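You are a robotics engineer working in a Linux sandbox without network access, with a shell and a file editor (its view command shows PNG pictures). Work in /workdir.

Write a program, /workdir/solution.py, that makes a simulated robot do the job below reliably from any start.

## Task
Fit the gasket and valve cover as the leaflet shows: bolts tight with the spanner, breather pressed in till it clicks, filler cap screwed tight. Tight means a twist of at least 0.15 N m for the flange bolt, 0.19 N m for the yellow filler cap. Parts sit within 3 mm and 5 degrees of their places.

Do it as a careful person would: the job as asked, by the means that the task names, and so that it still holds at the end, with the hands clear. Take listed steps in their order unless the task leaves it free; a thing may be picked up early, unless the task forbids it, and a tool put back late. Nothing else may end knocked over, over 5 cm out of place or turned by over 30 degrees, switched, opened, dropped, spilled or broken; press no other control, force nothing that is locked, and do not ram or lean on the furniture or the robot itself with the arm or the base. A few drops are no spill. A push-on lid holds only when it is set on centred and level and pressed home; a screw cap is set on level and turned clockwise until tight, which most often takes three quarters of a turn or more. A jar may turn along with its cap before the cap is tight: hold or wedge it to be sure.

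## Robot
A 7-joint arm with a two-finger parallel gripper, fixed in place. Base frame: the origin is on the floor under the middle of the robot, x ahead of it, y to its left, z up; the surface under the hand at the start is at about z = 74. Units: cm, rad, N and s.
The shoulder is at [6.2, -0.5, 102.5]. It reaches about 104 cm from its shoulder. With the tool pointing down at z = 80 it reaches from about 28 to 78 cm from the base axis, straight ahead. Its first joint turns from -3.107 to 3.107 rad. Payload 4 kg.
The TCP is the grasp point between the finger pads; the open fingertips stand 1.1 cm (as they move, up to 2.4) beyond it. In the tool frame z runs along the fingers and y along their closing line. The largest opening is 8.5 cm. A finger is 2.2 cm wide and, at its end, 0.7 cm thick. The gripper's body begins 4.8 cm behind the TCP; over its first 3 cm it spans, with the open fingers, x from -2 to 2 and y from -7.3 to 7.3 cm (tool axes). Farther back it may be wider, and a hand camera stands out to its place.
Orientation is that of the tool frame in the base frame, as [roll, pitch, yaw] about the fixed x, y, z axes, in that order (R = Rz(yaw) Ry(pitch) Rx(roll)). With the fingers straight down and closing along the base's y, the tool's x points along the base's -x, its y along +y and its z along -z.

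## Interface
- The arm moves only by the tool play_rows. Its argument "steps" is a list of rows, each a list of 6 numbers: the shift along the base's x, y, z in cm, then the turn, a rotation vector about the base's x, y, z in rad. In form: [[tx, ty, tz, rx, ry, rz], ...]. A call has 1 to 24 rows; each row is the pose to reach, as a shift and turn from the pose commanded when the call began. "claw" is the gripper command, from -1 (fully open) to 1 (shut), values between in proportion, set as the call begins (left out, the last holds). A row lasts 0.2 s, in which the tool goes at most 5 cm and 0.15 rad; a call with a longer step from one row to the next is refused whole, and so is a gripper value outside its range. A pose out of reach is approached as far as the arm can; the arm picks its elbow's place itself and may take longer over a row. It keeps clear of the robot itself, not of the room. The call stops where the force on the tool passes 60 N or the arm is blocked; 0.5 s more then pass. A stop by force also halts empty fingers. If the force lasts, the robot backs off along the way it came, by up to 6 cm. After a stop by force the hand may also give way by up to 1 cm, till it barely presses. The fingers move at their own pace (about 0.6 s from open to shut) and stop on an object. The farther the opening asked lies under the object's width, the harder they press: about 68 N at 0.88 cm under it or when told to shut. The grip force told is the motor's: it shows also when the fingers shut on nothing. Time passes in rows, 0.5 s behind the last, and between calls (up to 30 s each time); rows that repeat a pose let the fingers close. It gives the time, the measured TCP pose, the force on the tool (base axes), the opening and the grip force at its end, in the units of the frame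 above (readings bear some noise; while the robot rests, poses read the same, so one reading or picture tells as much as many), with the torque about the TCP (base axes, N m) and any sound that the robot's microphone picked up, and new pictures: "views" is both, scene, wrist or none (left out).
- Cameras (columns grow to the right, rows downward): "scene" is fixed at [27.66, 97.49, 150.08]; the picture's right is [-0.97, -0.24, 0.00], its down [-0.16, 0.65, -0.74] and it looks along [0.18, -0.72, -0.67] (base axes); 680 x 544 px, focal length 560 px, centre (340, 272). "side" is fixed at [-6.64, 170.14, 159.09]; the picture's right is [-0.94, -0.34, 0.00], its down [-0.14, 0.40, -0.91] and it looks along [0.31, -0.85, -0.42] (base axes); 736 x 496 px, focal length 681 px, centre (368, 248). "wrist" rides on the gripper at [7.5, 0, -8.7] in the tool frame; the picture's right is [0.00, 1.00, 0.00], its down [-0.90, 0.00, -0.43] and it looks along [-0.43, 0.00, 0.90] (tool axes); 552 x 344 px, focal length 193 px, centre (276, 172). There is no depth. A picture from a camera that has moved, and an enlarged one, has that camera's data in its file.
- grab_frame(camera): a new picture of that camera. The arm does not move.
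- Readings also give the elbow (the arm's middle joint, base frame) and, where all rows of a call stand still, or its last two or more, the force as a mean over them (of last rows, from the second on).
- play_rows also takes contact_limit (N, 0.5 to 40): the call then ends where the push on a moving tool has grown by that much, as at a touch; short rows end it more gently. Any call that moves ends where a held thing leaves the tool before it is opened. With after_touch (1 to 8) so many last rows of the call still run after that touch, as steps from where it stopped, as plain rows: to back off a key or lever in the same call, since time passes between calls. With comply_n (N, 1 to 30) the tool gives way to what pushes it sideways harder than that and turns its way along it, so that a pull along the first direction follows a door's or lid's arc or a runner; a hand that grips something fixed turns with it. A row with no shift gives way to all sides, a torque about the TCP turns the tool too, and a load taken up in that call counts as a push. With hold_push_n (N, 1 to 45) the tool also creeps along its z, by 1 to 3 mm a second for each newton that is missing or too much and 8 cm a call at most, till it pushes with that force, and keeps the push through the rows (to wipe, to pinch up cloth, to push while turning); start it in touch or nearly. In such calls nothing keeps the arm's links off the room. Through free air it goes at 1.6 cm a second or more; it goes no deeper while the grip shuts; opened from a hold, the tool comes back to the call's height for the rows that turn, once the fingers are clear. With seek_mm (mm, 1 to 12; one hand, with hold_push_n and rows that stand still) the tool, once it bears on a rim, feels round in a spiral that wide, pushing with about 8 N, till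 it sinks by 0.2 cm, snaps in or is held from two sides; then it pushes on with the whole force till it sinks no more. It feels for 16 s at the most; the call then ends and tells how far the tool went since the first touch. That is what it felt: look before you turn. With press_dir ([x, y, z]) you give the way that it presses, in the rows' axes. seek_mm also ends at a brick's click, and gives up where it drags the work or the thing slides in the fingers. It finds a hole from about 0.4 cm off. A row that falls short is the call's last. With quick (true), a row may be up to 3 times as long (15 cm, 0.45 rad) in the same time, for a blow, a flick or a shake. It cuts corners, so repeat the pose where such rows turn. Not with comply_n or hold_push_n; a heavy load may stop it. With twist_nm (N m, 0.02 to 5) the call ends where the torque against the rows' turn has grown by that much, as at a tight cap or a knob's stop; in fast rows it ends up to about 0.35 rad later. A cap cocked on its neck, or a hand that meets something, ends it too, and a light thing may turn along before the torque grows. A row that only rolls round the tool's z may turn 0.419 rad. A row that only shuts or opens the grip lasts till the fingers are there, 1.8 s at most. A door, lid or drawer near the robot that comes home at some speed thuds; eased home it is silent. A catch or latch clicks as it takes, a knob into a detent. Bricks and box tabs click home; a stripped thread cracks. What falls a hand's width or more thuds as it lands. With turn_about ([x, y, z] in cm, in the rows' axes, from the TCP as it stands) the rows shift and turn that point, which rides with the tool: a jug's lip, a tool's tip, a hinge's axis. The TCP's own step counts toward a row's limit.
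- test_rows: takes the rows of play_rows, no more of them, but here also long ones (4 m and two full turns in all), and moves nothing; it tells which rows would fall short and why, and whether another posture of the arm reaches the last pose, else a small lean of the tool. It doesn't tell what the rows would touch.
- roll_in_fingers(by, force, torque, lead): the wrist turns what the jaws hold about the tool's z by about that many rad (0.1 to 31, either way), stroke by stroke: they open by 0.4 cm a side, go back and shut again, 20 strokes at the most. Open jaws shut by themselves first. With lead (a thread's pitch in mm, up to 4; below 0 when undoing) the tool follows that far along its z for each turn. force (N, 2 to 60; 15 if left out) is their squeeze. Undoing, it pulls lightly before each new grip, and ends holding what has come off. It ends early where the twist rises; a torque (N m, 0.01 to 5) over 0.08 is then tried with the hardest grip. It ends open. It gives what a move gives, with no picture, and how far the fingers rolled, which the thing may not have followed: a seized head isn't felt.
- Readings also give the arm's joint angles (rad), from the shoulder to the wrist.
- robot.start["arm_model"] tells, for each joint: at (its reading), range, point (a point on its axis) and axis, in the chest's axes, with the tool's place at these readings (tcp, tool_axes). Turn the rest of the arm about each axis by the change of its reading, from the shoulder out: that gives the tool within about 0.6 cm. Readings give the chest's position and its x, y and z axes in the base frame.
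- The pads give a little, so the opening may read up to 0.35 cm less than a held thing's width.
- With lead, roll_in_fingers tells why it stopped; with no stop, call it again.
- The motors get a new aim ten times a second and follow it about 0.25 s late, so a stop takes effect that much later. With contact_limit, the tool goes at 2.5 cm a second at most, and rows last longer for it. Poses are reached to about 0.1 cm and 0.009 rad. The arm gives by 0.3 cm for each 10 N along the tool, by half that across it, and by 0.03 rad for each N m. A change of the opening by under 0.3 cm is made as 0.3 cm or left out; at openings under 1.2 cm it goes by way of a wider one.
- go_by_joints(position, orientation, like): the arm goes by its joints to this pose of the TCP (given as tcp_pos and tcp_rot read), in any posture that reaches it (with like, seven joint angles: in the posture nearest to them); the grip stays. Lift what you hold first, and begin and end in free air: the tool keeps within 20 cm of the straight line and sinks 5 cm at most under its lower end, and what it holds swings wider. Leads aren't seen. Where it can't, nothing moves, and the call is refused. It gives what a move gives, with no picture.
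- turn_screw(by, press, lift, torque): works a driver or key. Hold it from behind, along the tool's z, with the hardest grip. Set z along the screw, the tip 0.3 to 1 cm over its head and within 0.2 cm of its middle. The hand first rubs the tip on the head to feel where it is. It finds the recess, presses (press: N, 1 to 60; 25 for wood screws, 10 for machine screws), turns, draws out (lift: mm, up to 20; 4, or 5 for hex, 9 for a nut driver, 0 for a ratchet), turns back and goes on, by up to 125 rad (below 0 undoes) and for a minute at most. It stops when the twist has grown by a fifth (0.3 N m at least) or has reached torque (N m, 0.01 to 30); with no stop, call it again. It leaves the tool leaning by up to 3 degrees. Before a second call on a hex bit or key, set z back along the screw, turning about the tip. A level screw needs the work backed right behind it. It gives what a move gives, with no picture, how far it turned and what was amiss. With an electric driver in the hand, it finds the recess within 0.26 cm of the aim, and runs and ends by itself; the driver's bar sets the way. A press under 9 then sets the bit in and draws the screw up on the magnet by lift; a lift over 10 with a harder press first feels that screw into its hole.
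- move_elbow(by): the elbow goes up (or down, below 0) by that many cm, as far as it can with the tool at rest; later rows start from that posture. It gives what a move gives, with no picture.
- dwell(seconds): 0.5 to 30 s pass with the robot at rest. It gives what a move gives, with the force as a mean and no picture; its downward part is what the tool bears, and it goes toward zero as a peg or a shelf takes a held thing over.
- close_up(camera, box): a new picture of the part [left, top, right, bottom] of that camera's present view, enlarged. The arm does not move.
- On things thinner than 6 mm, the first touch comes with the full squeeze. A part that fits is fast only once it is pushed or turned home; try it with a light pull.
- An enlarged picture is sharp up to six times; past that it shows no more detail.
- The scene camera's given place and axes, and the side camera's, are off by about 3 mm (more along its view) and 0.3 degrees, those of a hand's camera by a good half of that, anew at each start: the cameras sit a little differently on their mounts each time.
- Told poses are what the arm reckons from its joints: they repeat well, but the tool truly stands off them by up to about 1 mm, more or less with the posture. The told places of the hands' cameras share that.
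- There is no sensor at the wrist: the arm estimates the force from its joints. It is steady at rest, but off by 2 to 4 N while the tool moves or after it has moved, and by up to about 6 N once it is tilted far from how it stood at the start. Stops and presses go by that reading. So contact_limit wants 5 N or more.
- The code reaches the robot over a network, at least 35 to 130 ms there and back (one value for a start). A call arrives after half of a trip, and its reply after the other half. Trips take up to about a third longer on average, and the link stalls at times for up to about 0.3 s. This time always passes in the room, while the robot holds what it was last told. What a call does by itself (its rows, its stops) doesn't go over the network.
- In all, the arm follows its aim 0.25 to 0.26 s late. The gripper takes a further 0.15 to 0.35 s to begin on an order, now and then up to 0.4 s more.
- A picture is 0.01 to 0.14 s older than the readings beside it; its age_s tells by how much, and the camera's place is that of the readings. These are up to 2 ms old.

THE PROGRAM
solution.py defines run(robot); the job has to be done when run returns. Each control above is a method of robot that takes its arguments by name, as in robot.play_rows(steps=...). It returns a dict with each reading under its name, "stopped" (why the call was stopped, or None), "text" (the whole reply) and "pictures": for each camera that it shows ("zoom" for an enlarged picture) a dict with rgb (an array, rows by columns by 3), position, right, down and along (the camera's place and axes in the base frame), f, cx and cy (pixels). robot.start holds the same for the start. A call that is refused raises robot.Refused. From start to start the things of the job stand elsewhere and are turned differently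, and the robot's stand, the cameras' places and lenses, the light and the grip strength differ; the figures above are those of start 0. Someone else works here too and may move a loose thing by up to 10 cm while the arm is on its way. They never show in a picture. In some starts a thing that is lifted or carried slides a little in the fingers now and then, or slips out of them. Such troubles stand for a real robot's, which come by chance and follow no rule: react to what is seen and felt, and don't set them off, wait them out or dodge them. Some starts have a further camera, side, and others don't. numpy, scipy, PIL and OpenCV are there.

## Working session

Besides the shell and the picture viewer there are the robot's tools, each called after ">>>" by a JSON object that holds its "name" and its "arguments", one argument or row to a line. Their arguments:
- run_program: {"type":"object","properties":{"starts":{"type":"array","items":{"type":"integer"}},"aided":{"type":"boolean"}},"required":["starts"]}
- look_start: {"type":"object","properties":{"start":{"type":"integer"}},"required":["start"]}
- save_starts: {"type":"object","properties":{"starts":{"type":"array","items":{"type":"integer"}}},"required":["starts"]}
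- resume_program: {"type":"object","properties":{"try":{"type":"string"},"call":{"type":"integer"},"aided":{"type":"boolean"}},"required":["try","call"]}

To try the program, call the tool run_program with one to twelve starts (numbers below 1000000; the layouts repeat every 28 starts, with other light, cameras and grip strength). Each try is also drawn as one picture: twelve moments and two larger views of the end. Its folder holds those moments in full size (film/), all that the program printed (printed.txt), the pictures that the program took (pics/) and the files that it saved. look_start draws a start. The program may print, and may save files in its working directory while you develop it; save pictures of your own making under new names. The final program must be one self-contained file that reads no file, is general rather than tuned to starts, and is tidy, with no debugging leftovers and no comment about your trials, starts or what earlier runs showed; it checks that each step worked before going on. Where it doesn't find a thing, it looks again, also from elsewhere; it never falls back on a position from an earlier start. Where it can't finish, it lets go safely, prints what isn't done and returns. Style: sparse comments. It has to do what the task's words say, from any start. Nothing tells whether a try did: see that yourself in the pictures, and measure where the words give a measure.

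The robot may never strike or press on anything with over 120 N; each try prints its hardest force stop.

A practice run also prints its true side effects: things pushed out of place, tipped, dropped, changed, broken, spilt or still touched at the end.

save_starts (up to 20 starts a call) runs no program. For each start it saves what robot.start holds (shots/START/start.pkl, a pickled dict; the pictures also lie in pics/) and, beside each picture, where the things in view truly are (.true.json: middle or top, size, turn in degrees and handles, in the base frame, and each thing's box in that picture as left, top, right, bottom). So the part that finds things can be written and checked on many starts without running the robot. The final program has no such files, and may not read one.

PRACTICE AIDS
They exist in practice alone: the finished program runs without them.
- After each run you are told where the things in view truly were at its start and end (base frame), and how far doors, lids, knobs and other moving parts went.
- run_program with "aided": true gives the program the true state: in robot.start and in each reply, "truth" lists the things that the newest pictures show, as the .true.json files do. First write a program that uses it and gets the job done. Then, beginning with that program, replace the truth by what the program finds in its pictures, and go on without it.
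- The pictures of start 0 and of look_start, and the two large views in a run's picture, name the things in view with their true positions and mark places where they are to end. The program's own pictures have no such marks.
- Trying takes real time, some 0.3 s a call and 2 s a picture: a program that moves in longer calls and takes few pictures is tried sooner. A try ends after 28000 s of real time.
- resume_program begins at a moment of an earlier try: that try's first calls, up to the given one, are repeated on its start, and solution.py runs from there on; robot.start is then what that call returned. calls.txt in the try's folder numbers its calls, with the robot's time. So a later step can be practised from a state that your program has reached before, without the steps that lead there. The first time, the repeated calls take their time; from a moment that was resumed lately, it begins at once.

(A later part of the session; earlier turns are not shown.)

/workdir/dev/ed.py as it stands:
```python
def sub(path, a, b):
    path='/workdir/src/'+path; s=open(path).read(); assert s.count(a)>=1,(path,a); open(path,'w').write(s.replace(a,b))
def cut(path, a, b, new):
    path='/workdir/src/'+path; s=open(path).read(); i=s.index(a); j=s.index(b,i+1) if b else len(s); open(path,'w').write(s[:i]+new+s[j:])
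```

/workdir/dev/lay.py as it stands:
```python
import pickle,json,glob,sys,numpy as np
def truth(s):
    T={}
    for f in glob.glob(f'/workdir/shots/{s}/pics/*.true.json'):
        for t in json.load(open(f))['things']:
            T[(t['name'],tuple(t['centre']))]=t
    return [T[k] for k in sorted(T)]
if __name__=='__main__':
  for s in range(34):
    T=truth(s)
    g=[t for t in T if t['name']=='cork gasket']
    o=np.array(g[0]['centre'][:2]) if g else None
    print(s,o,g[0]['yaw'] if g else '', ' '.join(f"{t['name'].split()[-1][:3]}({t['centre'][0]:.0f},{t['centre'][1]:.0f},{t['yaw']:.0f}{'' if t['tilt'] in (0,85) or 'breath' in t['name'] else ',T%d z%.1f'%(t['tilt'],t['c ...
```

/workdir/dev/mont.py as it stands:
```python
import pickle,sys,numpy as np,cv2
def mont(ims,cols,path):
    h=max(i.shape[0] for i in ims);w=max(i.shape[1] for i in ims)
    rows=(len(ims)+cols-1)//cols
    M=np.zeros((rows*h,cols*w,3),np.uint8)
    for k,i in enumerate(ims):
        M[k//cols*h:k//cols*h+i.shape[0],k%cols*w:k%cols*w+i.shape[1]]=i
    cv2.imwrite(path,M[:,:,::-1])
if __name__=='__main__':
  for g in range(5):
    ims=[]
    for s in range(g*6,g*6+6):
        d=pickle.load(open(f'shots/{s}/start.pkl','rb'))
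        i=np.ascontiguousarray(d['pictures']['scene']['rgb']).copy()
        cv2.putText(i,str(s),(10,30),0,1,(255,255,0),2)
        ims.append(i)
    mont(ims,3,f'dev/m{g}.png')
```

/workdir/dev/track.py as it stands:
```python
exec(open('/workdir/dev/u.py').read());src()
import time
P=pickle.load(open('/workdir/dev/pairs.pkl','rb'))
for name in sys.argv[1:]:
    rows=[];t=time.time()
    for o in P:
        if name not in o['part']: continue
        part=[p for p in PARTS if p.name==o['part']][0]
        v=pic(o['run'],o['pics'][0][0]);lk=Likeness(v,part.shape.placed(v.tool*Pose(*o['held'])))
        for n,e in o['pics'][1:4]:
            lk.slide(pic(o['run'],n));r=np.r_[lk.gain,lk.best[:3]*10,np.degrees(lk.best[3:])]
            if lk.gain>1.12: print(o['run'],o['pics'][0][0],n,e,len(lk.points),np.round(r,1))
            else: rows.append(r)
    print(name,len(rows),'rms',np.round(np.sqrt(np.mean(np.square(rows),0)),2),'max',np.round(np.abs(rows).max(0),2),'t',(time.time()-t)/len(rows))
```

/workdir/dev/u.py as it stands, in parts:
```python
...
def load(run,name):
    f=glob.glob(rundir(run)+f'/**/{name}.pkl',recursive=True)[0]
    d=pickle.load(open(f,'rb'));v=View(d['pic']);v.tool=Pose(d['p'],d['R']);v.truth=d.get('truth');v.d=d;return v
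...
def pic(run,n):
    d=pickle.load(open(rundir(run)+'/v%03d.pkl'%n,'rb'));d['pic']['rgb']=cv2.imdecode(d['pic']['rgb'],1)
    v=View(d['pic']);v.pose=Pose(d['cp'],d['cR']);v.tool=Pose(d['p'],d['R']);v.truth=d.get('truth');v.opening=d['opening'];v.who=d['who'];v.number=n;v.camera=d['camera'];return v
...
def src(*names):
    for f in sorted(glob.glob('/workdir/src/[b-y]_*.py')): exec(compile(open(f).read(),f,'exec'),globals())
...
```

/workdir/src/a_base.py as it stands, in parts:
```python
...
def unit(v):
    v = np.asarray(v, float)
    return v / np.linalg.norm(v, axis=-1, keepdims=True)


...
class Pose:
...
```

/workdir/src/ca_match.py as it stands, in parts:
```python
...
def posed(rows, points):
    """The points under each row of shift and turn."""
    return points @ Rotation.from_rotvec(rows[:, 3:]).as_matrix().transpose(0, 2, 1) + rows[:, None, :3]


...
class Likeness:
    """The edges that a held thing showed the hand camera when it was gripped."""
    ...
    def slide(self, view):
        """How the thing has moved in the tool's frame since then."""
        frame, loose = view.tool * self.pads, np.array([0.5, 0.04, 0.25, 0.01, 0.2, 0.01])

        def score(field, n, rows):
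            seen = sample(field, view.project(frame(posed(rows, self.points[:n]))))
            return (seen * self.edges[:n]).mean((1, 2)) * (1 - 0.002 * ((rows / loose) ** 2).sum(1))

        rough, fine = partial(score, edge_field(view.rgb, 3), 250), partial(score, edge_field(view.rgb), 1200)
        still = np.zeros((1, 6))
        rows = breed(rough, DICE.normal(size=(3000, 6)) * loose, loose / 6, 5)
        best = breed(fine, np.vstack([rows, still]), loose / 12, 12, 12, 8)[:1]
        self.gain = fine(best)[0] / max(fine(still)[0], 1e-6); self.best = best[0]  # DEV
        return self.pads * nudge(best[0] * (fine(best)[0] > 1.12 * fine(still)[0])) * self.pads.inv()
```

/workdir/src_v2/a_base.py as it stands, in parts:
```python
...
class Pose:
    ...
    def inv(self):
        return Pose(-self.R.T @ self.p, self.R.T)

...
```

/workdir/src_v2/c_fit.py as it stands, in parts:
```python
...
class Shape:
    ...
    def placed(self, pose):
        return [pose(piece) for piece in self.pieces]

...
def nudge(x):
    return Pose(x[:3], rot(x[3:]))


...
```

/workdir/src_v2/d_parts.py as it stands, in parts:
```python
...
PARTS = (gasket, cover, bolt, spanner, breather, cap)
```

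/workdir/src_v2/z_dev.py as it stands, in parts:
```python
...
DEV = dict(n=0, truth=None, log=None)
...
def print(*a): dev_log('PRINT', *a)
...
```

```bash
cd /workdir && mv src/ca_match.py src/c_match.py; export OMP_NUM_THREADS=1 OPENBLAS_NUM_THREADS=1; (python3 dev/track.py bolt cap > /tmp/o1 2>&1 & python3 dev/track.py breather spanner > /tmp/o2 2>&1; wait); cat /tmp/o1 /tmp/o2 | cut -c1-160 | head -70
```

```text
021_start12 61 62 bol(1,0,1;1) 2061 [ 1.4 -0.8  0.3  1.9 -1.   0.3  0.1]
021_start16 37 38 bol(-2,1,-1;0) 1954 [ 1.7 -1.6  0.4  1.6  0.2  0.1 -0.1]
021_start16 44 45 bol(0,-1,0;1) 2096 [ 1.8 -1.  -0.3  0.8  0.2 -0.4 -0. ]
021_start16 51 52 bol(1,0,0;0) 1956 [ 1.6  0.1  0.   0.7  0.  -0.   0.2]
021_start16 61 62 bol(-1,1,0;1) 2059 [ 1.6 -1.2  0.   0.6 -0.2 -0.6 -0.3]
021_start25 37 38 bol(0,0,0;0) 1779 [ 1.2 -1.  -0.   2.   0.1  1.7 -0.2]
021_start25 44 45 bol(2,0,0;0) 1799 [ 1.2  0.8 -0.2 -0.8  0.2 -0.1  0. ]
021_start25 61 62 bol(1,0,0;0) 1960 [ 1.5 -0.2 -0.3  1.   0.   2.   0.1]
021_start9 43 44 bol(2,0,1;3) 1866 [ 1.3 -0.3 -0.1  1.3 -0.  -0.3  0.2]
021_start9 63 64 bol(0,1,-2;1) 1789 [ 1.2 -0.5 -0.3  0.7 -0.2 -0.4  0.2]
021_start9 73 74 bol(0,0,1;0) 2076 [ 1.3 -1.9  0.1  2.5  0.6 -0.7  0.4]
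022_start0 31 32 bol(0,0,0;85) 1922 [ 1.7 -0.6  0.2  0.2  0.  -0.  -0.1]
022_start0 31 33 bol(-1,0,0;0) 1922 [ 1.3 -0.5  0.3  0.8  0.2  0.6 -0.3]
022_start0 31 34 bol(0,0,0;85) 1922 [ 2.  -0.8 -0.2  0.2  0.1 -0.  -0.4]
022_start0 59 61 bol(0,0,1;0) 1737 [ 1.2 -1.   0.3  2.1 -0.1  0.3  0.1]
022_start0 59 62 bol(0,1,0;85) 1737 [ 1.2 -0.4  0.   1.1 -0.3 -0.5  0.3]
022_start0 89 90 bol(1,0,0;85) 1909 [ 1.2  0.4  0.  -0.3  0.  -0.   0.2]
022_start0 89 91 bol(0,0,1;0) 1909 [ 1.5  0.1  0.2  1.2 -0.1  1.2 -0. ]
022_start0 89 92 bol(1,0,-1;85) 1909 [ 1.5  0.2  0.1  0.3  0.1 -0.   0.1]
022_start1 27 29 bol(0,0,0;0) 1757 [ 1.2 -0.9  0.3  1.4 -0.3 -0.7 -0.1]
022_start1 57 58 bol(0,0,0;85) 1691 [ 1.2 -0.6 -0.3  0.9 -0.2 -0.3  0. ]
022_start1 57 59 bol(0,-1,1;0) 1691 [ 1.5 -0.2  0.3  1.2 -0.3 -0.9 -0. ]
022_start1 57 60 bol(1,0,0;85) 1691 [ 1.4 -0.8 -0.3  1.9 -0.1 -0.7 -0.1]
022_start1 82 84 bol(0,0,0;0) 1751 [ 1.4 -0.8  0.6  1.1 -0.3 -0.5 -0. ]
022_start1 82 85 bol(1,0,0;85) 1751 [ 1.3 -0.9  0.4  1.   0.3 -0.6 -0.2]
022_start2 27 28 bol(0,-1,-1;85) 1945 [ 1.4 -1.3 -0.3  1.8  0.4 -0.4 -0.3]
022_start2 27 29 bol(0,0,0;0) 1945 [ 1.2 -1.  -0.2  1.5  0.6 -0.3 -0.4]
022_start2 27 30 bol(1,0,0;85) 1945 [ 1.2 -0.9  0.2  1.   0.4 -0.4 -0.3]
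022_start2 55 57 bol(0,0,0;1) 1940 [ 1.1 -1.  -0.1  1.7 -0.3  0.2 -0.2]
022_start2 83 85 bol(0,1,-1;0) 1934 [ 1.2 -1.2  0.1  1.2  0.3 -0.6 -0.1]
022_start25 27 28 bol(0,1,2;85) 1678 [ 1.2 -0.9 -0.1  0.8 -0.  -0.4  0. ]
022_start25 58 60 bol(0,-1,2;1) 1776 [1.4 0.4 0.1 0.5 0.6 0.1 0.8]
022_start25 84 85 bol(0,0,0;85) 1837 [ 1.1  1.6 -0.1 -2.1  0.5  0.5  0.3]
022_start25 84 86 bol(0,0,1;0) 1837 [ 1.6  0.8 -0.7 -1.3  0.1  0.1  0.3]
022_start25 84 87 bol(0,0,0;85) 1837 [ 1.2  1.5 -0.1 -1.9  0.1  0.3  0.1]
022_start3 27 28 bol(0,0,0;85) 1782 [ 1.2 -0.8 -0.1  1.6  0.2 -0.5 -0.1]
022_start3 27 29 bol(1,-1,0;0) 1782 [ 1.5 -0.3  0.5  1.3 -0.2 -0.6  0.1]
022_start3 27 30 bol(1,-1,0;85) 1782 [ 1.2 -0.8  0.1  1.5 -0.1 -0.6 -0. ]
022_start3 55 57 bol(1,0,1;0) 1800 [ 1.2 -0.6  0.3  0.9 -0.3 -0.7 -0. ]
022_start3 55 58 bol(1,-1,0;85) 1800 [ 1.2 -1.1  0.2  1.  -0.4 -0.7 -0.1]
022_start3 82 83 bol(0,-1,0;85) 1839 [ 1.1 -0.4  0.2  0.6  0.5 -0.3 -0.1]
022_start3 82 84 bol(0,1,1;0) 1839 [ 1.3 -1.1  0.4  1.1 -0.1 -0.7 -0.3]
022_start3 82 85 bol(1,-1,0;85) 1839 [ 1.1 -0.7 -0.1  1.4 -0.3 -0.7 -0. ]
022_start4 27 28 bol(0,0,0;85) 1951 [ 1.4 -0.  -0.   0.6 -0.3 -0.1 -0.2]
022_start4 27 29 bol(0,0,0;0) 1951 [ 1.4 -0.4 -0.2 -0.   0.6 -0.4 -0.6]
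022_start4 55 56 bol(-1,0,2;85) 1778 [ 1.5 -0.8 -0.5  0.8 -0.2 -0.4  0.2]
022_start4 55 57 bol(-3,0,0;4) 1778 [ 1.5 -1.1  0.1  0.1 -0.2 -0.9 -0.6]
022_start4 55 58 bol(0,0,3;84) 1778 [ 1.4 -0.7 -0.3  0.3 -0.1 -0.2  0.1]
022_start4 83 85 bol(0,0,0;0) 1869 [ 1.3  0.7  0.3  0.4 -0.5  3.2 -0.4]
022_start4 83 86 bol(0,0,0;85) 1869 [ 1.4 -0.2  0.3  0.4 -0.1 -0.3 -0.1]
022_start5 31 32 bol(0,0,0;85) 1838 [ 1.2 -0.5 -0.1  1.1 -0.  -0.3 -0.1]
022_start5 31 33 bol(0,0,1;0) 1838 [ 1.3  0.8 -0.2  1.8  0.2  4.3 -0.2]
022_start5 58 60 bol(-1,1,1;0) 1713 [ 1.6  0.7 -0.2 -0.2  0.3  0.   0.1]
022_start5 58 61 bol(0,1,0;85) 1713 [ 1.2  0.1 -0.2  0.  -0.4  0.  -0.2]
022_start5 85 87 bol(0,-1,0;0) 1859 [ 1.6 -0.5  0.2  1.6  0.3 -0.6 -0.3]
022_start6 63 64 bol(1,0,-40;85) 1761 [ 2.4  0.2 -0.5  0.6 -0.4 -0.1  0.1]
022_start7 27 28 bol(-1,0,0;85) 1743 [ 1.1 -1.1  0.1  1.2  0.3 -0.4 -0. ]
022_start7 27 30 bol(0,-1,0;85) 1743 [ 1.2 -0.8  0.2  1.7 -0.  -0.9 -0.1]
022_start7 55 56 bol(0,0,-1;85) 1821 [ 1.4 -1.7  0.5  2.4  0.2 -0.8 -0.1]
022_start7 82 84 bol(-1,1,-1;0) 1756 [ 1.2 -0.7 -0.   0.5 -0.   0.4 -0.2]
022_start7 82 85 bol(-1,0,0;85) 1756 [ 1.2 -0.3  0.2  0.8 -0.3 -0.5  0. ]
022_start9 27 28 bol(0,1,-1;82) 1786 [ 1.3 -0.9 -0.1  0.6  0.4 -0.2 -0.1]
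022_start9 27 30 bol(0,1,-1;82) 1786 [ 1.4 -1.   0.1  0.5 -0.  -0.7 -0.1]
022_start9 55 57 bol(1,0,1;3) 1763 [ 1.1 -1.1  0.2  2.2 -0.5  0.5  0.3]
022_start9 84 85 bol(0,1,-1;82) 1753 [ 1.2 -0.2 -0.1  0.6  0.  -0.3  0. ]
022_start9 84 87 bol(0,0,-1;83) 1753 [ 1.4 -0.2  0.3  0.7 -0.2 -0.5  0.1]
bolt 33 rms [1.07 0.55 0.17 1.17 0.23 1.79 0.28] max [1.12 1.1  0.68 4.23 0.52 9.95 1.12] t 0.6796676606842966
022_start0 24 25 fil(0,1,0;0) 1481 [ 1.3  0.1  0.4  0.3 -0.1 -0.1  0.1]
022_start0 24 26 fil(0,0,1;0) 1481 [ 1.3  0.3  0.4 -0.3 -0.1  0.  -0. ]
022_start0 24 27 fil(0,0,0;0) 1481 [ 1.3  0.2  0.4  0.1 -0.  -0.   0.1]
```

```bash
cd /workdir && python3 - <<'EOF'
exec(open('dev/ed.py').read())
cut('c_match.py','        self.gain = fine','',"""        ends = frame(posed(np.vstack([still, best]), self.points)) - view.pose.p
        shown = np.linalg.norm(np.cross(unit(ends[0]), ends[1]), axis=1).max()
        self.gain, self.best = shown, best[0]  # DEV
        return self.pads * nudge(best[0] * (shown > 0.13)) * self.pads.inv()
""")
sub('c_match.py','(1 - 0.002 * ((rows / loose) ** 2).sum(1))','/ (1 + 0.01 * ((rows / loose) ** 2).sum(1))')
EOF
sed -i 's/lk.gain>1.12/lk.gain>.13/; s/r=np.r_\[lk.gain,/r=np.r_[lk.gain*10,/' dev/track.py; export OMP_NUM_THREADS=1 OPENBLAS_NUM_THREADS=1; (python3 dev/track.py bolt cap > /tmp/o1 2>&1 & python3 dev/track.py breather spanner > /tmp/o2 2>&1; wait); cat /tmp/o1 /tmp/o2 | cut -c1-140 | head -40
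```

```text
Traceback (most recent call last):
  File "/workdir/dev/track.py", line 1, in <module>
    exec(open('/workdir/dev/u.py').read());src()
                                           ~~~^^
  File "<string>", line 48, in src
  File "/workdir/src/c_match.py", line 63
    return (seen * self.edges[:n]).mean((1, 2)) * / (1 + 0.01 * ((rows / loose) ** 2).sum(1))
                                                  ^
SyntaxError: invalid syntax
Traceback (most recent call last):
  File "/workdir/dev/track.py", line 1, in <module>
    exec(open('/workdir/dev/u.py').read());src()
                                           ~~~^^
  File "<string>", line 48, in src
  File "/workdir/src/c_match.py", line 63
    return (seen * self.edges[:n]).mean((1, 2)) * / (1 + 0.01 * ((rows / loose) ** 2).sum(1))
                                                  ^
SyntaxError: invalid syntax
```

```bash
cd /workdir && sed -i 's|\* / (1 + 0.01|/ (1 + 0.01|' src/c_match.py; export OMP_NUM_THREADS=1 OPENBLAS_NUM_THREADS=1; (python3 dev/track.py bolt cap > /tmp/o1 2>&1 & python3 dev/track.py breather spanner > /tmp/o2 2>&1; wait); cat /tmp/o1 /tmp/o2 | cut -c1-140 | head -40
```

```text
021_start25 61 62 bol(1,0,0;0) 1960 [ 1.3 -0.1 -0.3  0.9  0.   2.1  0. ]
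022_start0 89 91 bol(0,0,1;0) 1909 [ 1.4  0.2  0.2  1.2 -0.1  1.2  0.2]
022_start4 27 29 bol(0,0,0;0) 1951 [ 3.2  1.  -0.2  0.7 -0.   4.7 -0.2]
022_start4 83 85 bol(0,0,0;0) 1869 [ 2.8  0.8  0.2  0.6 -0.4  4.  -0.4]
022_start5 31 33 bol(0,0,1;0) 1838 [ 3.6  0.9 -0.2  1.5  0.2  4.4 -0.2]
bolt 94 rms [0.5  0.56 0.21 0.82 0.13 0.46 0.17] max [1.27 1.53 0.62 2.25 0.37 1.64 0.83] t 0.24172340809030735
022_start6 24 26 fil(-1,1,-2;1) 1626 [ 2.3  0.5 -0.4  2.9  0.  -0.7 -0.2]
cap 15 rms [0.37 0.18 0.24 0.3  0.07 0.12 0.05] max [0.57 0.27 0.44 0.6  0.15 0.36 0.08] t 0.23230940500895184
022_start7 17 19 bre(1,-1,-4;3) 2094 [ 3.1 -4.1  0.4  0.8  0.1 -2.3 -0.1]
022_start7 17 20 bre(0,-5,-2;93) 2094 [ 3.2 -4.4  0.   1.  -0.3 -2.5 -0.1]
022_start9 17 20 bre(0,0,1;94) 2085 [ 1.9 -0.5 -0.3 -0.1 -0.1 -4.2  0.1]
breather 80 rms [0.43 0.31 0.23 0.37 0.13 0.39 0.09] max [1.15 1.37 0.71 0.95 0.33 2.63 0.33] t 0.22425419986248016
021_start12 87 92 spa(1,2,-1;5) 1599 [ 3.6 -0.1 -0.2 -0.1  0.1 -2.2 -0.6]
021_start16 68 73 spa(-1,1,-3;6) 1440 [ 2.8 -0.2 -0.3  0.6  0.3 -1.9 -0.9]
021_start16 143 146 spa(-1,2,0;1) 1435 [ 2.1  0.2  0.2 -0.  -0.1  0.3 -1. ]
021_start16 143 147 spa(1,0,-6;14) 1435 [ 18.6   1.4  -0.   -0.9   0.  -13.2  -0.4]
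021_start25 68 73 spa(1,1,-3;7) 1524 [ 8.4  0.4  0.1 -0.3 -0.1 -5.6 -0.5]
spanner 16 rms [0.62 0.22 0.33 0.4  0.12 0.19 0.19] max [1.09 0.4  0.8  0.73 0.33 0.43 0.44] t 0.2824788838624954
```

```bash
cd /workdir && python3 dev/pv.py 22_4 27 29 22_5 31 33 -c 4 -k 0.85 -raw
```

```text
(no output)
```

View /workdir/dev/v.png

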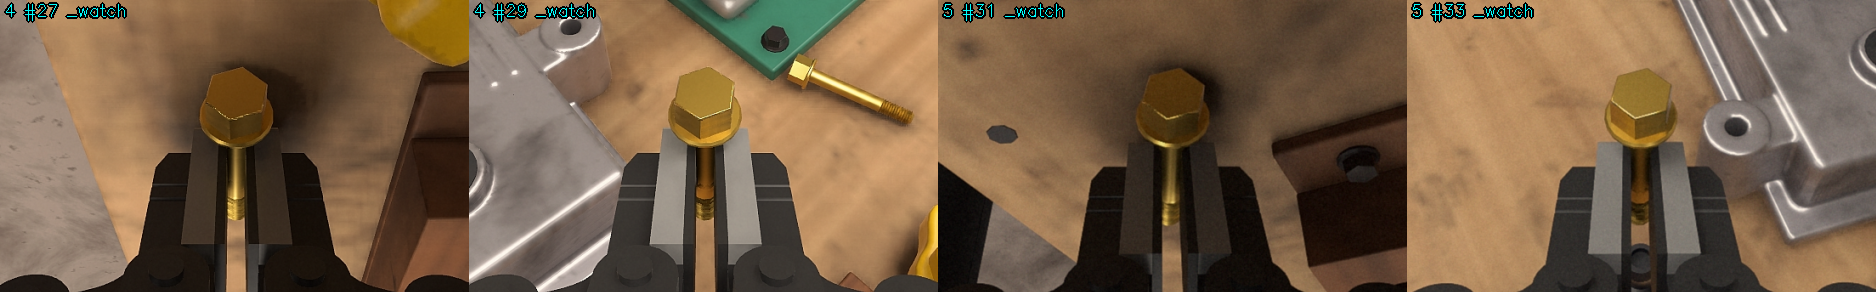

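```bash
cd /workdir && cat > /tmp/t2.py <<'EOF'
exec(open('/workdir/dev/u.py').read());src()
P=pickle.load(open('/workdir/dev/pairs.pkl','rb'))
def mk(tr,sat):
    def edge_field(rgb, blur=0.3):
        gx, gy = (gaussian_filter(tr(rgb), (1, 1, 0), order=o) for o in ((0, 1, 0), (1, 0, 0)))
        tensor = ((gx + 1j * gy) ** 2).sum(2) + 1e-9
        field = tensor / np.abs(tensor) * sat(np.sqrt(np.abs(tensor)))
        return cv2.GaussianBlur(np.dstack([field.real, field.imag]).astype(np.float32), (0, 0), blur)
    return edge_field
sq=lambda r:np.sqrt(r+4.);lg=lambda r:4*np.log(r+20.)
def ch(r):
    l=np.log(r+15.);return np.dstack([np.sqrt(r+4.),10*(l[...,1]-l[...,2])])
loc=lambda g:1.3*g/(0.15+np.sqrt(gaussian_filter(g*g,3)))
V=dict(base=mk(sq,lambda g:np.log1p(g/.25)),log=mk(lg,lambda g:np.log1p(g/.25)),chroma=mk(ch,lambda g:np.log1p(g/.3)),loc=mk(sq,loc),logloc=mk(lg,loc),chloc=mk(ch,loc))
for k in sys.argv[1:]:
  edge_field=V[k]
  for name in ('bolt','breather'):
    rows=[]
    for o in P:
        if name not in o['part']: continue
        part=[p for p in PARTS if p.name==o['part']][0]
        v=pic(o['run'],o['pics'][0][0]);lk=None
        for n,e in o['pics'][1:4]:
            if int(e.split(';')[1][:-1])>20: continue
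            lk=lk or Likeness(v,part.shape.placed(v.tool*Pose(*o['held'])))
            lk.slide(pic(o['run'],n));rows.append(np.r_[lk.gain*10,lk.best[[0,2]]*10,np.degrees(lk.best[4])])
    rows=np.array(rows);print(k,name,len(rows),'mean',rows.mean(0).round(2),'rms',np.sqrt((rows**2).mean(0)).round(2),np.sort(rows[:,0])[-5:].round(1))
EOF
export OMP_NUM_THREADS=1 OPENBLAS_NUM_THREADS=1; (python3 /tmp/t2.py base log chroma > /tmp/o1 2>&1 & python3 /tmp/t2.py loc logloc chloc > /tmp/o2 2>&1; wait); cat /tmp/o1 /tmp/o2 | head -20
```

```text
base bolt 43 mean [ 0.81 -0.34  0.76  0.25] rms [1.02 0.6  1.02 1.37] [1.5 1.7 2.  2.9 2.9]
base breather 28 mean [ 0.51 -0.18 -0.05  0.03] rms [0.77 1.04 0.57 0.67] [0.6 0.6 0.7 0.8 3.4]
log bolt 43 mean [ 0.84 -0.24  0.67  0.34] rms [1.15 0.51 1.01 1.43] [2.5 2.6 2.9 3.3 3.3]
log breather 28 mean [ 0.51 -0.19 -0.04  0.03] rms [0.76 1.   0.52 0.65] [0.6 0.6 0.8 0.8 3.3]
chroma bolt 43 mean [ 0.67 -0.4   0.77  0.08] rms [0.87 0.62 0.95 0.84] [1.  1.1 1.8 2.  3.4]
chroma breather 28 mean [ 0.51 -0.18 -0.04  0.03] rms [0.76 0.96 0.5  0.58] [0.6 0.6 0.8 0.8 3.3]
loc bolt 43 mean [ 0.71 -0.37  0.69  0.  ] rms [0.94 0.52 0.98 1.15] [0.9 1.3 2.4 2.8 3.1]
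loc breather 28 mean [ 0.5  -0.16 -0.07  0.02] rms [0.74 0.94 0.49 0.55] [0.5 0.6 0.8 0.8 3.2]
logloc bolt 43 mean [ 0.73 -0.32  0.59  0.01] rms [0.9  0.64 0.9  1.11] [1.1 1.3 2.  2.2 2.9]
logloc breather 28 mean [ 0.48 -0.16 -0.07 -0.  ] rms [0.73 0.91 0.45 0.51] [0.5 0.6 0.8 0.8 3.2]
chloc bolt 43 mean [ 0.6  -0.42  0.71 -0.16] rms [0.69 0.6  0.92 0.72] [0.8 0.9 0.9 1.  2.4]
chloc breather 28 mean [ 0.5  -0.18 -0.05 -0.  ] rms [0.74 0.96 0.56 0.56] [0.6 0.6 0.8 0.8 3.2]
```

```bash
cd /workdir && wc -l src/*.py && cat build.sh && cat src/a_base.py src/b_arm.py
```

```text
  112 src/a_base.py
  305 src/b_arm.py
  200 src/c_fit.py
   72 src/c_match.py
  164 src/d_parts.py
  120 src/e_see.py
  162 src/f_bench.py
  124 src/g_holds.py
  201 src/h_hand.py
  285 src/i_job.py
  100 src/z_dev.py
 1845 total
#!/bin/bash
# build.sh exp.py [run_dir_prefix mark]
cd /workdir
cat $(ls src/[a-y]_*.py) src/z_dev.py $1 > solution.py
if [ -n "$2" ]; then d=$(ls -d runs/$2* | head -1); echo "STATE = $(cat $d/state_$3.txt)" >> solution.py; echo $d $(grep "MARK $3 " $d/log.txt); fi
python3 -c "exec(open('/workdir/solution.py').read())" && date
from functools import lru_cache, partial
from itertools import islice

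import numpy as np
import cv2
from scipy.optimize import least_squares, minimize
from scipy.ndimage import gaussian_filter
from scipy.spatial import ConvexHull, cKDTree
from scipy.spatial.transform import Rotation

X, Y, Z = np.eye(3)


# ---------------------------------------------------------------- geometry

def unit(v):
    v = np.asarray(v, float)
    return v / np.linalg.norm(v, axis=-1, keepdims=True)


def wrap(a, period=2 * np.pi):
    return (a + period / 2) % period - period / 2


def rot(v):
    return cv2.Rodrigues(np.asarray(v, float))[0]


def rotvec(R):
    return Rotation.from_matrix(R).as_rotvec()


def heading(a):
    return np.array([np.cos(a), np.sin(a), 0.0])


def bearing(v):
    return float(np.arctan2(v[1], v[0]))


class Pose:
    def __init__(self, p=(0, 0, 0), R=None):
        self.p = np.array(p, float)
        self.R = np.eye(3) if R is None else np.array(R, float)

    def __mul__(self, other):
        return Pose(self(other.p), self.R @ other.R)

    def __call__(self, points):
        return np.asarray(points, float) @ self.R.T + self.p

    def inv(self):
        return Pose(-self.R.T @ self.p, self.R.T)

    def shifted(self, d):
        return Pose(self.p + d, self.R)

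    def at_height(self, z):
        return Pose([self.p[0], self.p[1], z], self.R)

    def turned(self, v, about=None):
        about = self.p if about is None else np.asarray(about, float)
        R = rot(v)
        return Pose(about + R @ (self.p - about), R @ self.R)

    @property
    def yaw(self):
        return bearing(self.R[:, 0])


def flat(p, yaw):
    return Pose(p, rot(Z * yaw))


def down(p, yaw):
    """Fingers straight down, the hand camera standing out towards yaw."""
    x = heading(yaw)
    return Pose(p, np.column_stack([x, np.cross(-Z, x), -Z]))


class View:
    def __init__(self, picture, correction=None):
        axes = np.column_stack([picture[k] for k in ("right", "down", "along")])
        u, _, vt = np.linalg.svd(axes)
        self.told = Pose(picture["position"], u @ vt)
        self.pose = self.told if correction is None else self.told * correction
        self.f = float(picture["f"])
        self.c = np.array([picture["cx"], picture["cy"]], float) - 0.5
        self.rgb = np.ascontiguousarray(picture["rgb"], dtype=np.uint8)
        self.size = np.array(self.rgb.shape[1::-1])

    def project(self, points):
        q = (np.asarray(points, float) - self.pose.p) @ self.pose.R
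        return self.c + self.f * q[..., :2] / np.maximum(q[..., 2:], 0.1)

    def ray(self, uv):
        q = (np.asarray(uv, float) - self.c) / self.f
        return unit(np.concatenate([q, np.ones_like(q[..., :1])], -1) @ self.pose.R.T)

    def on_level(self, uv, z):
        d = self.ray(uv)
        return self.pose.p + d * (z - self.pose.p[2]) / d[..., 2:]

    def inside(self, uv, margin=0):
        return np.all((uv >= margin) & (uv <= self.size - 1 - margin), axis=-1)

    def plan(self, frame, half, step):
        """The picture redrawn on the xy plane of frame: columns along x, rows along y."""
        xs, ys = (np.arange(-round(h / step), round(h / step) + 1) * step for h in half)
        gx, gy = np.meshgrid(xs, ys)
        uv = self.project(frame(np.stack([gx, gy, 0 * gx], -1))).astype(np.float32)
        return cv2.remap(self.rgb, uv[..., 0], uv[..., 1], cv2.INTER_LINEAR), self.inside(uv)


# ---------------------------------------------------------------- the arm's shape

SHOULDER = np.array([6.0, 0.0, 102.47])
UPPER_ARM = np.array([0.0, -1.18, 42.07])
FOREARM = np.array([0.0, 1.30, 31.44])
HAND_LENGTH = 30.94
JOINT_LOW = np.array([-3.05, -2.19, -3.05, 0.08, -3.05, -2.04, -3.05])
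JOINT_HIGH = np.array([3.05, 2.19, 3.05, 2.53, 3.05, 2.04, 3.05])
LEVERS = np.array([70, 70, 40, 50, 35, 35, 12])
FULLY_OPEN = 8.5


class Trouble(Exception):
    pass


def fingertip(width):
    """How far the fingertips stand beyond the TCP at this opening."""
    return np.sqrt(5.71 ** 2 - (width / 2 - 0.62) ** 2) - 3.32


def forward(q):
    R = rot(Z * q[0]) @ rot(Y * q[1])
    elbow = SHOULDER + R @ UPPER_ARM
    R = R @ rot(-Z * q[2]) @ rot(Y * q[3])
    wrist = elbow + R @ FOREARM
    R = R @ rot(-Z * q[4]) @ rot(Y * q[5]) @ rot(Z * (np.pi - q[6]))
    return elbow, wrist, Pose(wrist + R[:, 2] * HAND_LENGTH, R)


def inverse(pose, swivel):
    """The postures that reach pose with the third joint at swivel."""
    w = pose.p - pose.R[:, 2] * HAND_LENGTH - SHOULDER
    twist = rot(-Z * swivel)
    u = UPPER_ARM @ twist
    k = (w @ w - u @ u - FOREARM @ FOREARM) / 2 - u[1] * FOREARM[1]
    k /= FOREARM[2] * np.hypot(u[0], u[2])
    if abs(k) > 1:
        return []
    bend = np.arctan2(u[0], u[2]) + np.arccos(k)
    lower = twist @ rot(Y * bend)
    v = UPPER_ARM + lower @ FOREARM
    out = w[0] ** 2 + w[1] ** 2 - v[1] ** 2
    if out <= 0:
        return []
    q1 = bearing(w) - np.arctan2(v[1], np.sqrt(out))
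    q2 = np.arctan2(np.sqrt(out), w[2]) - np.arctan2(v[0], v[2])
    W = (rot(Z * q1) @ rot(Y * q2) @ lower).T @ pose.R
    q5, q6 = -np.arctan2(W[1, 2], W[0, 2]), np.arccos(np.clip(W[2, 2], -1, 1))
    q7 = np.pi - np.arctan2(W[2, 1], -W[2, 0])
    return [wrap(np.array([q1, q2, swivel, bend, q5 + flip, sign * q6, q7 + flip]))
            for flip, sign in ((0, 1), (np.pi, -1))]


def slack(q):
    return min((q - JOINT_LOW).min(), (JOINT_HIGH - q).min())


def awkwardness(q):
    room = np.minimum(q - JOINT_LOW, JOINT_HIGH - q)
    return (0.6 * abs(q[2]) + 12 * np.sum(np.maximum(0.45 - room, 0) ** 2)
            + 30 * max(0.3 - abs(q[5]), 0) ** 2 + 0.15 * abs(q[4]))


def posture(pose, margin=0.12):
    """The easiest posture for pose, or None."""
    best = None
    for swivel in (0, 0.35, -0.35, 0.7, -0.7, 1.1, -1.1):
        if best is not None and awkwardness(best) < 0.6 * abs(swivel):
            break
        for q in inverse(pose, swivel):
            if slack(q) > margin and (best is None or awkwardness(q) < awkwardness(best)):
                best = q
    return best


def follow(q, poses, margin=0.06):
    """The posture after passing through poses from q, or None where a joint runs out."""
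    for pose in poses:
        options = inverse(pose, q[2])
        if not options:
            return None
        nearest = min(options, key=lambda o: np.abs(o - q).max())
        if np.abs(nearest - q).max() > 1.0 or slack(nearest) < margin:
            return None
        q = nearest
    return q


def straightened(q0, q1, depth=3):
    """Postures on from q0 to q1, between which joint moves keep the tool near the straight line."""
    q, aim = (q0 + q1) / 2, (forward(q0)[2].p + forward(q1)[2].p) / 2
    if not depth or (np.linalg.norm(forward(q)[2].p - aim) < 3.5 and np.abs(q1 - q0)[:6].max() < 1.5):
        return [q1]
    for _ in range(5):
        p = forward(q)[2].p
        J = np.column_stack([(forward(q + 1e-4 * e)[2].p - p) / 1e-4 for e in np.eye(7)])
        q = np.clip(q + J.T @ np.linalg.solve(J @ J.T + 30 * np.eye(3), aim - p), JOINT_LOW + 0.2, JOINT_HIGH - 0.2)
    return straightened(q0, q, depth - 1) + straightened(q, q1, depth - 1)


def between(a, b, n):
    d, v = b.p - a.p, rotvec(b.R @ a.R.T)
    return [a.turned(v * k / n).shifted(d * k / n) for k in range(1, n + 1)]


def balls(xs, ys, zs, radius):
    points = np.stack(np.meshgrid(xs, ys, zs), -1).reshape(-1, 3)
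    return np.column_stack([points, np.full(len(points), radius)])


def carried(pose, spheres):
    return np.column_stack([pose(spheres[:, :3]), spheres[:, 3]])


HAND_BODY = np.vstack([
    balls([0], [-2, 0, 2], [-6.8], 2.1), balls([0], [0], [-9.5, -12], 4.0),
    balls([0], [0], [-16, -20, -24, -28], 4.9), balls([8.1], [0], [-10], 2.1),
    balls([5.5], [0], [-11.3], 1.2), balls([-5], [0], [-9.4, -11], 2.2),
    balls([5.5], [-3, 0, 3], [-16.5, -19], 2.6)])


@lru_cache(maxsize=64)
def hand_spheres(width):
    """Spheres (x, y, z, radius) that fill the hand, in the tool frame."""
    h, tip, sides = width / 2, fingertip(width), np.array([-1, 1])
    knuckle, hinge = np.array([h + 2.5, tip - 5.0]), np.array([5.5 + 0.25 * h, -6.4])
    parts = [HAND_BODY,
             balls(np.linspace(-0.77, 0.77, 5), sides * (h + 0.33), tip - np.arange(0.33, 3.8, 0.45), 0.33),
             balls([-0.4, 0.4], sides * (h + 0.95), tip - np.arange(1.05, 4, 0.5), 0.37),
             balls([-1.2, 0, 1.2], sides * (h + 0.8), [tip - 4.5, tip - 5.7], 0.8)]
    for t in np.linspace(0, 1, 5):
        y, z = knuckle + t * (hinge - knuckle)
        parts.append(balls(sides * (0.6 + 0.4 * t), sides * y, [z], 0.85 + 0.25 * t))
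    parts.append(balls([-0.8, 0.8], sides * (4.5 + 0.35 * h), [-8.2], 1.4))
    return np.vstack(parts)


class Boxes:
    """Obstacles, each given as a frame and two opposite corners in it."""

    def __init__(self, items):
        self.centre = np.array([f((np.array(lo) + hi) / 2) for f, lo, hi in items])
        self.half = np.array([(np.array(hi) - lo) / 2 for _, lo, hi in items])
        self.R = np.array([f.R for f, _, _ in items])

    def gaps(self, spheres):
        d = np.abs((spheres[None, :, :3] - self.centre[:, None]) @ self.R) - self.half[:, None]
        d = np.linalg.norm(np.maximum(d, 0), axis=2) + np.minimum(d.max(2), 0)
        return d.min(0) - spheres[:, 3]

    def to_arm(self, q, spheres):
        elbow, wrist, tool = forward(q)
        links = np.column_stack([np.linspace(elbow, wrist, 7), np.full(7, 6.0)])
        return self.gaps(np.vstack([carried(tool, spheres), links])).min()


# ---------------------------------------------------------------- moving and looking

class Arm:
    def __init__(self, robot):
        self.robot, self.heard = robot, ""
        self.note(robot.start)
        self.aim = self.pose
        self.cameras = {name: View(p) for name, p in robot.start["pictures"].items()}
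        self.told_mount = self.pose.inv() * self.cameras["wrist"].told
        self.correction = {name: Pose() for name in self.cameras}
        self.gain = {name: np.ones(3) for name in self.cameras}

    @property
    def mount(self):
        return self.told_mount * self.correction["wrist"]

    def note(self, reply):
        self.reply = reply
        self.pose = Pose(reply["tcp_pos"], Rotation.from_euler("xyz", reply["tcp_rot"]).as_matrix())
        self.q = np.array(reply["joint angles"])
        self.opening = reply["opening"]
        self.heard += reply["text"].partition("heard:")[2].partition("\n")[0]
        self.force, self.torque = np.array(reply["ft_force"]), np.array(reply["torque"])
        return reply

    def call(self, name, **arguments):
        reply = self.note(getattr(self.robot, name)(**arguments))
        self.aim = self.pose
        return reply["stopped"]

    def play(self, poses, **options):
        """Runs through poses, one to a row; returns why it stopped, or None."""
        for first in range(0, len(poses), 24):
            part = poses[first:first + 24]
            steps = [np.r_[p.p - self.aim.p, rotvec(p.R @ self.aim.R.T)].tolist() for p in part]
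            reply = self.note(self.robot.play_rows(steps=steps, **options))
            self.aim = part[-1]
            short = "out of reach" in reply["text"]
            if reply["stopped"] or short or "hold_push_n" in options or "comply_n" in options:
                self.aim = self.pose
            if reply["stopped"] or short:
                return reply["stopped"] or "out of reach"
        return None

    def line(self, goal, step=2.5, turn=0.12, **options):
        n = max(np.linalg.norm(goal.p - self.aim.p) / step,
                np.linalg.norm(rotvec(goal.R @ self.aim.R.T)) / turn, 1)
        return self.play(between(self.aim, goal, int(np.ceil(n))) + [goal], **options)

    def shift(self, d, **options):
        return self.line(self.aim.shifted(d), **options)

    def settle(self, goal, tip=(0, 0, 2), **options):
        """Goes to goal and trims the aim until the point tip of the tool is there."""
        stop = self.line(goal, **options)
        for _ in range(2):
            miss = goal(tip) - self.pose(tip)
            if stop or np.abs(miss).max() < 0.06:
                break
            stop = self.play([self.aim.shifted(np.clip(miss, -0.2, 0.2))] * 2)
        return stop

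    def grip(self, width):
        self.play([self.aim] * 3, claw=float(np.clip(1 - 2 * width / FULLY_OPEN, -1, 1)))
        return self.opening

    def swing(self, goal, q):
        angles = Rotation.from_matrix(goal.R).as_euler("xyz")
        try:
            stop = self.call("go_by_joints", position=goal.p.tolist(), orientation=angles.tolist(), like=q.tolist())
            self.aim = self.pose if stop else goal
        except self.robot.Refused as refusal:
            say("refused", refusal, self.q, q)  # DEV
            way = np.linspace(self.q, q, int(np.abs(q - self.q).sum() / 0.04) + 2)
            stop = self.play([forward(at)[2] for at in way[1:]] + [goal], contact_limit=25)
        if stop:
            raise Trouble("the arm was stopped on its way: %s" % stop)

    def go(self, goal, obstacles, q=None, load=None):
        """Travels to goal clear of the obstacles, rising at either end as far as needed."""
        q = posture(goal) if q is None else q
        if q is None:
            raise Trouble("a pose is out of reach")
        spheres = hand_spheres(round(self.opening, 1))
        if load is not None:
            spheres = np.vstack([spheres, load])

        def raised(pose, at, height):
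            inwards = -heading(bearing(pose.p - SHOULDER))
            for pull in (0, 0.25, -0.25, 0.6):
                up = pose.shifted(height * (Z + pull * inwards))
                there = follow(at, between(pose, up, 3), 0.02) if height else at
                if there is not None:
                    return height, up, there, obstacles.to_arm(there, spheres)
            return None

        starts, ends = ([r for r in (raised(p, at, h) for h in (0, 5, 10, 16, 24, 32)) if r]
                        for p, at in ((self.aim, self.q), (goal, q)))
        routes = sorted(((a, b) for a in starts for b in ends), key=lambda r: r[0][0] + r[1][0])
        for (rise, start, q0, gap0), (drop, end, q1, gap1) in routes:
            stops = straightened(q0, q1)
            way = [at for a, b in zip([q0] + stops, stops)
                   for at in np.linspace(a, b, int((np.abs(b - a) * LEVERS).max() / 2) + 2)]
            gone = 0.3 * np.arange(len(way))
            wanted = np.minimum(3.0, np.minimum(gap0 + gone, gap1 + gone[::-1]) - 0.3)
            if any(obstacles.to_arm(at, spheres) < gap for at, gap in zip(way, wanted)):
                continue
            if rise and self.line(start):
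                raise Trouble("the arm could not rise")
            for at in stops[:-1]:
                self.swing(forward(at)[2], at)
            if np.abs(q1 - q0).max() < 0.25:
                self.line(end)
            else:
                self.swing(end, q1)
            if drop:
                self.line(goal)
            if np.linalg.norm(self.pose.p - goal.p) > 0.5 or np.linalg.norm(rotvec(self.pose.R @ goal.R.T)) > 0.05:
                raise Trouble("the arm did not reach its pose")
            return
        raise Trouble("there is no clear way for the arm")

    def snap(self, points, camera="wrist", margin=0.0):
        """An enlarged picture that shows the points with margin (cm) around them."""
        view = self.cameras[camera]
        view.pose = self.pose * self.mount if camera == "wrist" else view.told * self.correction[camera]
        points = np.atleast_2d(points)
        uv = np.clip(view.project(points) + 0.5, 0, view.size)
        pad = margin * view.f / max(((points - view.pose.p) @ view.pose.R[:, 2]).min(), 3)
        low, high = uv.min(0) - pad, uv.max(0) + pad
        half = view.size * np.clip(((high - low) / view.size).max(), 1 / 6, 1) / 2
        middle = np.clip((low + high) / 2, half, view.size - half)
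        box = [int(round(v)) for v in np.r_[middle - half, middle + half]]
        reply = self.robot.close_up(camera=camera, box=box)
        view = View(reply["pictures"]["zoom"], self.correction[camera])
        view.rgb = np.clip(view.rgb * self.gain[camera], 0, 255).astype(np.uint8)
        view.tool, view.opening = self.pose, self.opening
        dev_picture(reply, view, camera)  # DEV
        return view

    def eye(self, target, distance, yaw, tilt):
        """The tool pose from which the hand camera sees target clear of the fingers, tilted from straight above."""
        ahead = 0.14
        sight = np.array([-np.sin(ahead), 0, np.cos(ahead)])
        pose = down(np.zeros(3), yaw).turned(np.cross(heading(yaw), Z) * ahead).turned(tilt)
        return pose.shifted(target - pose(self.mount.p + distance * sight))
```

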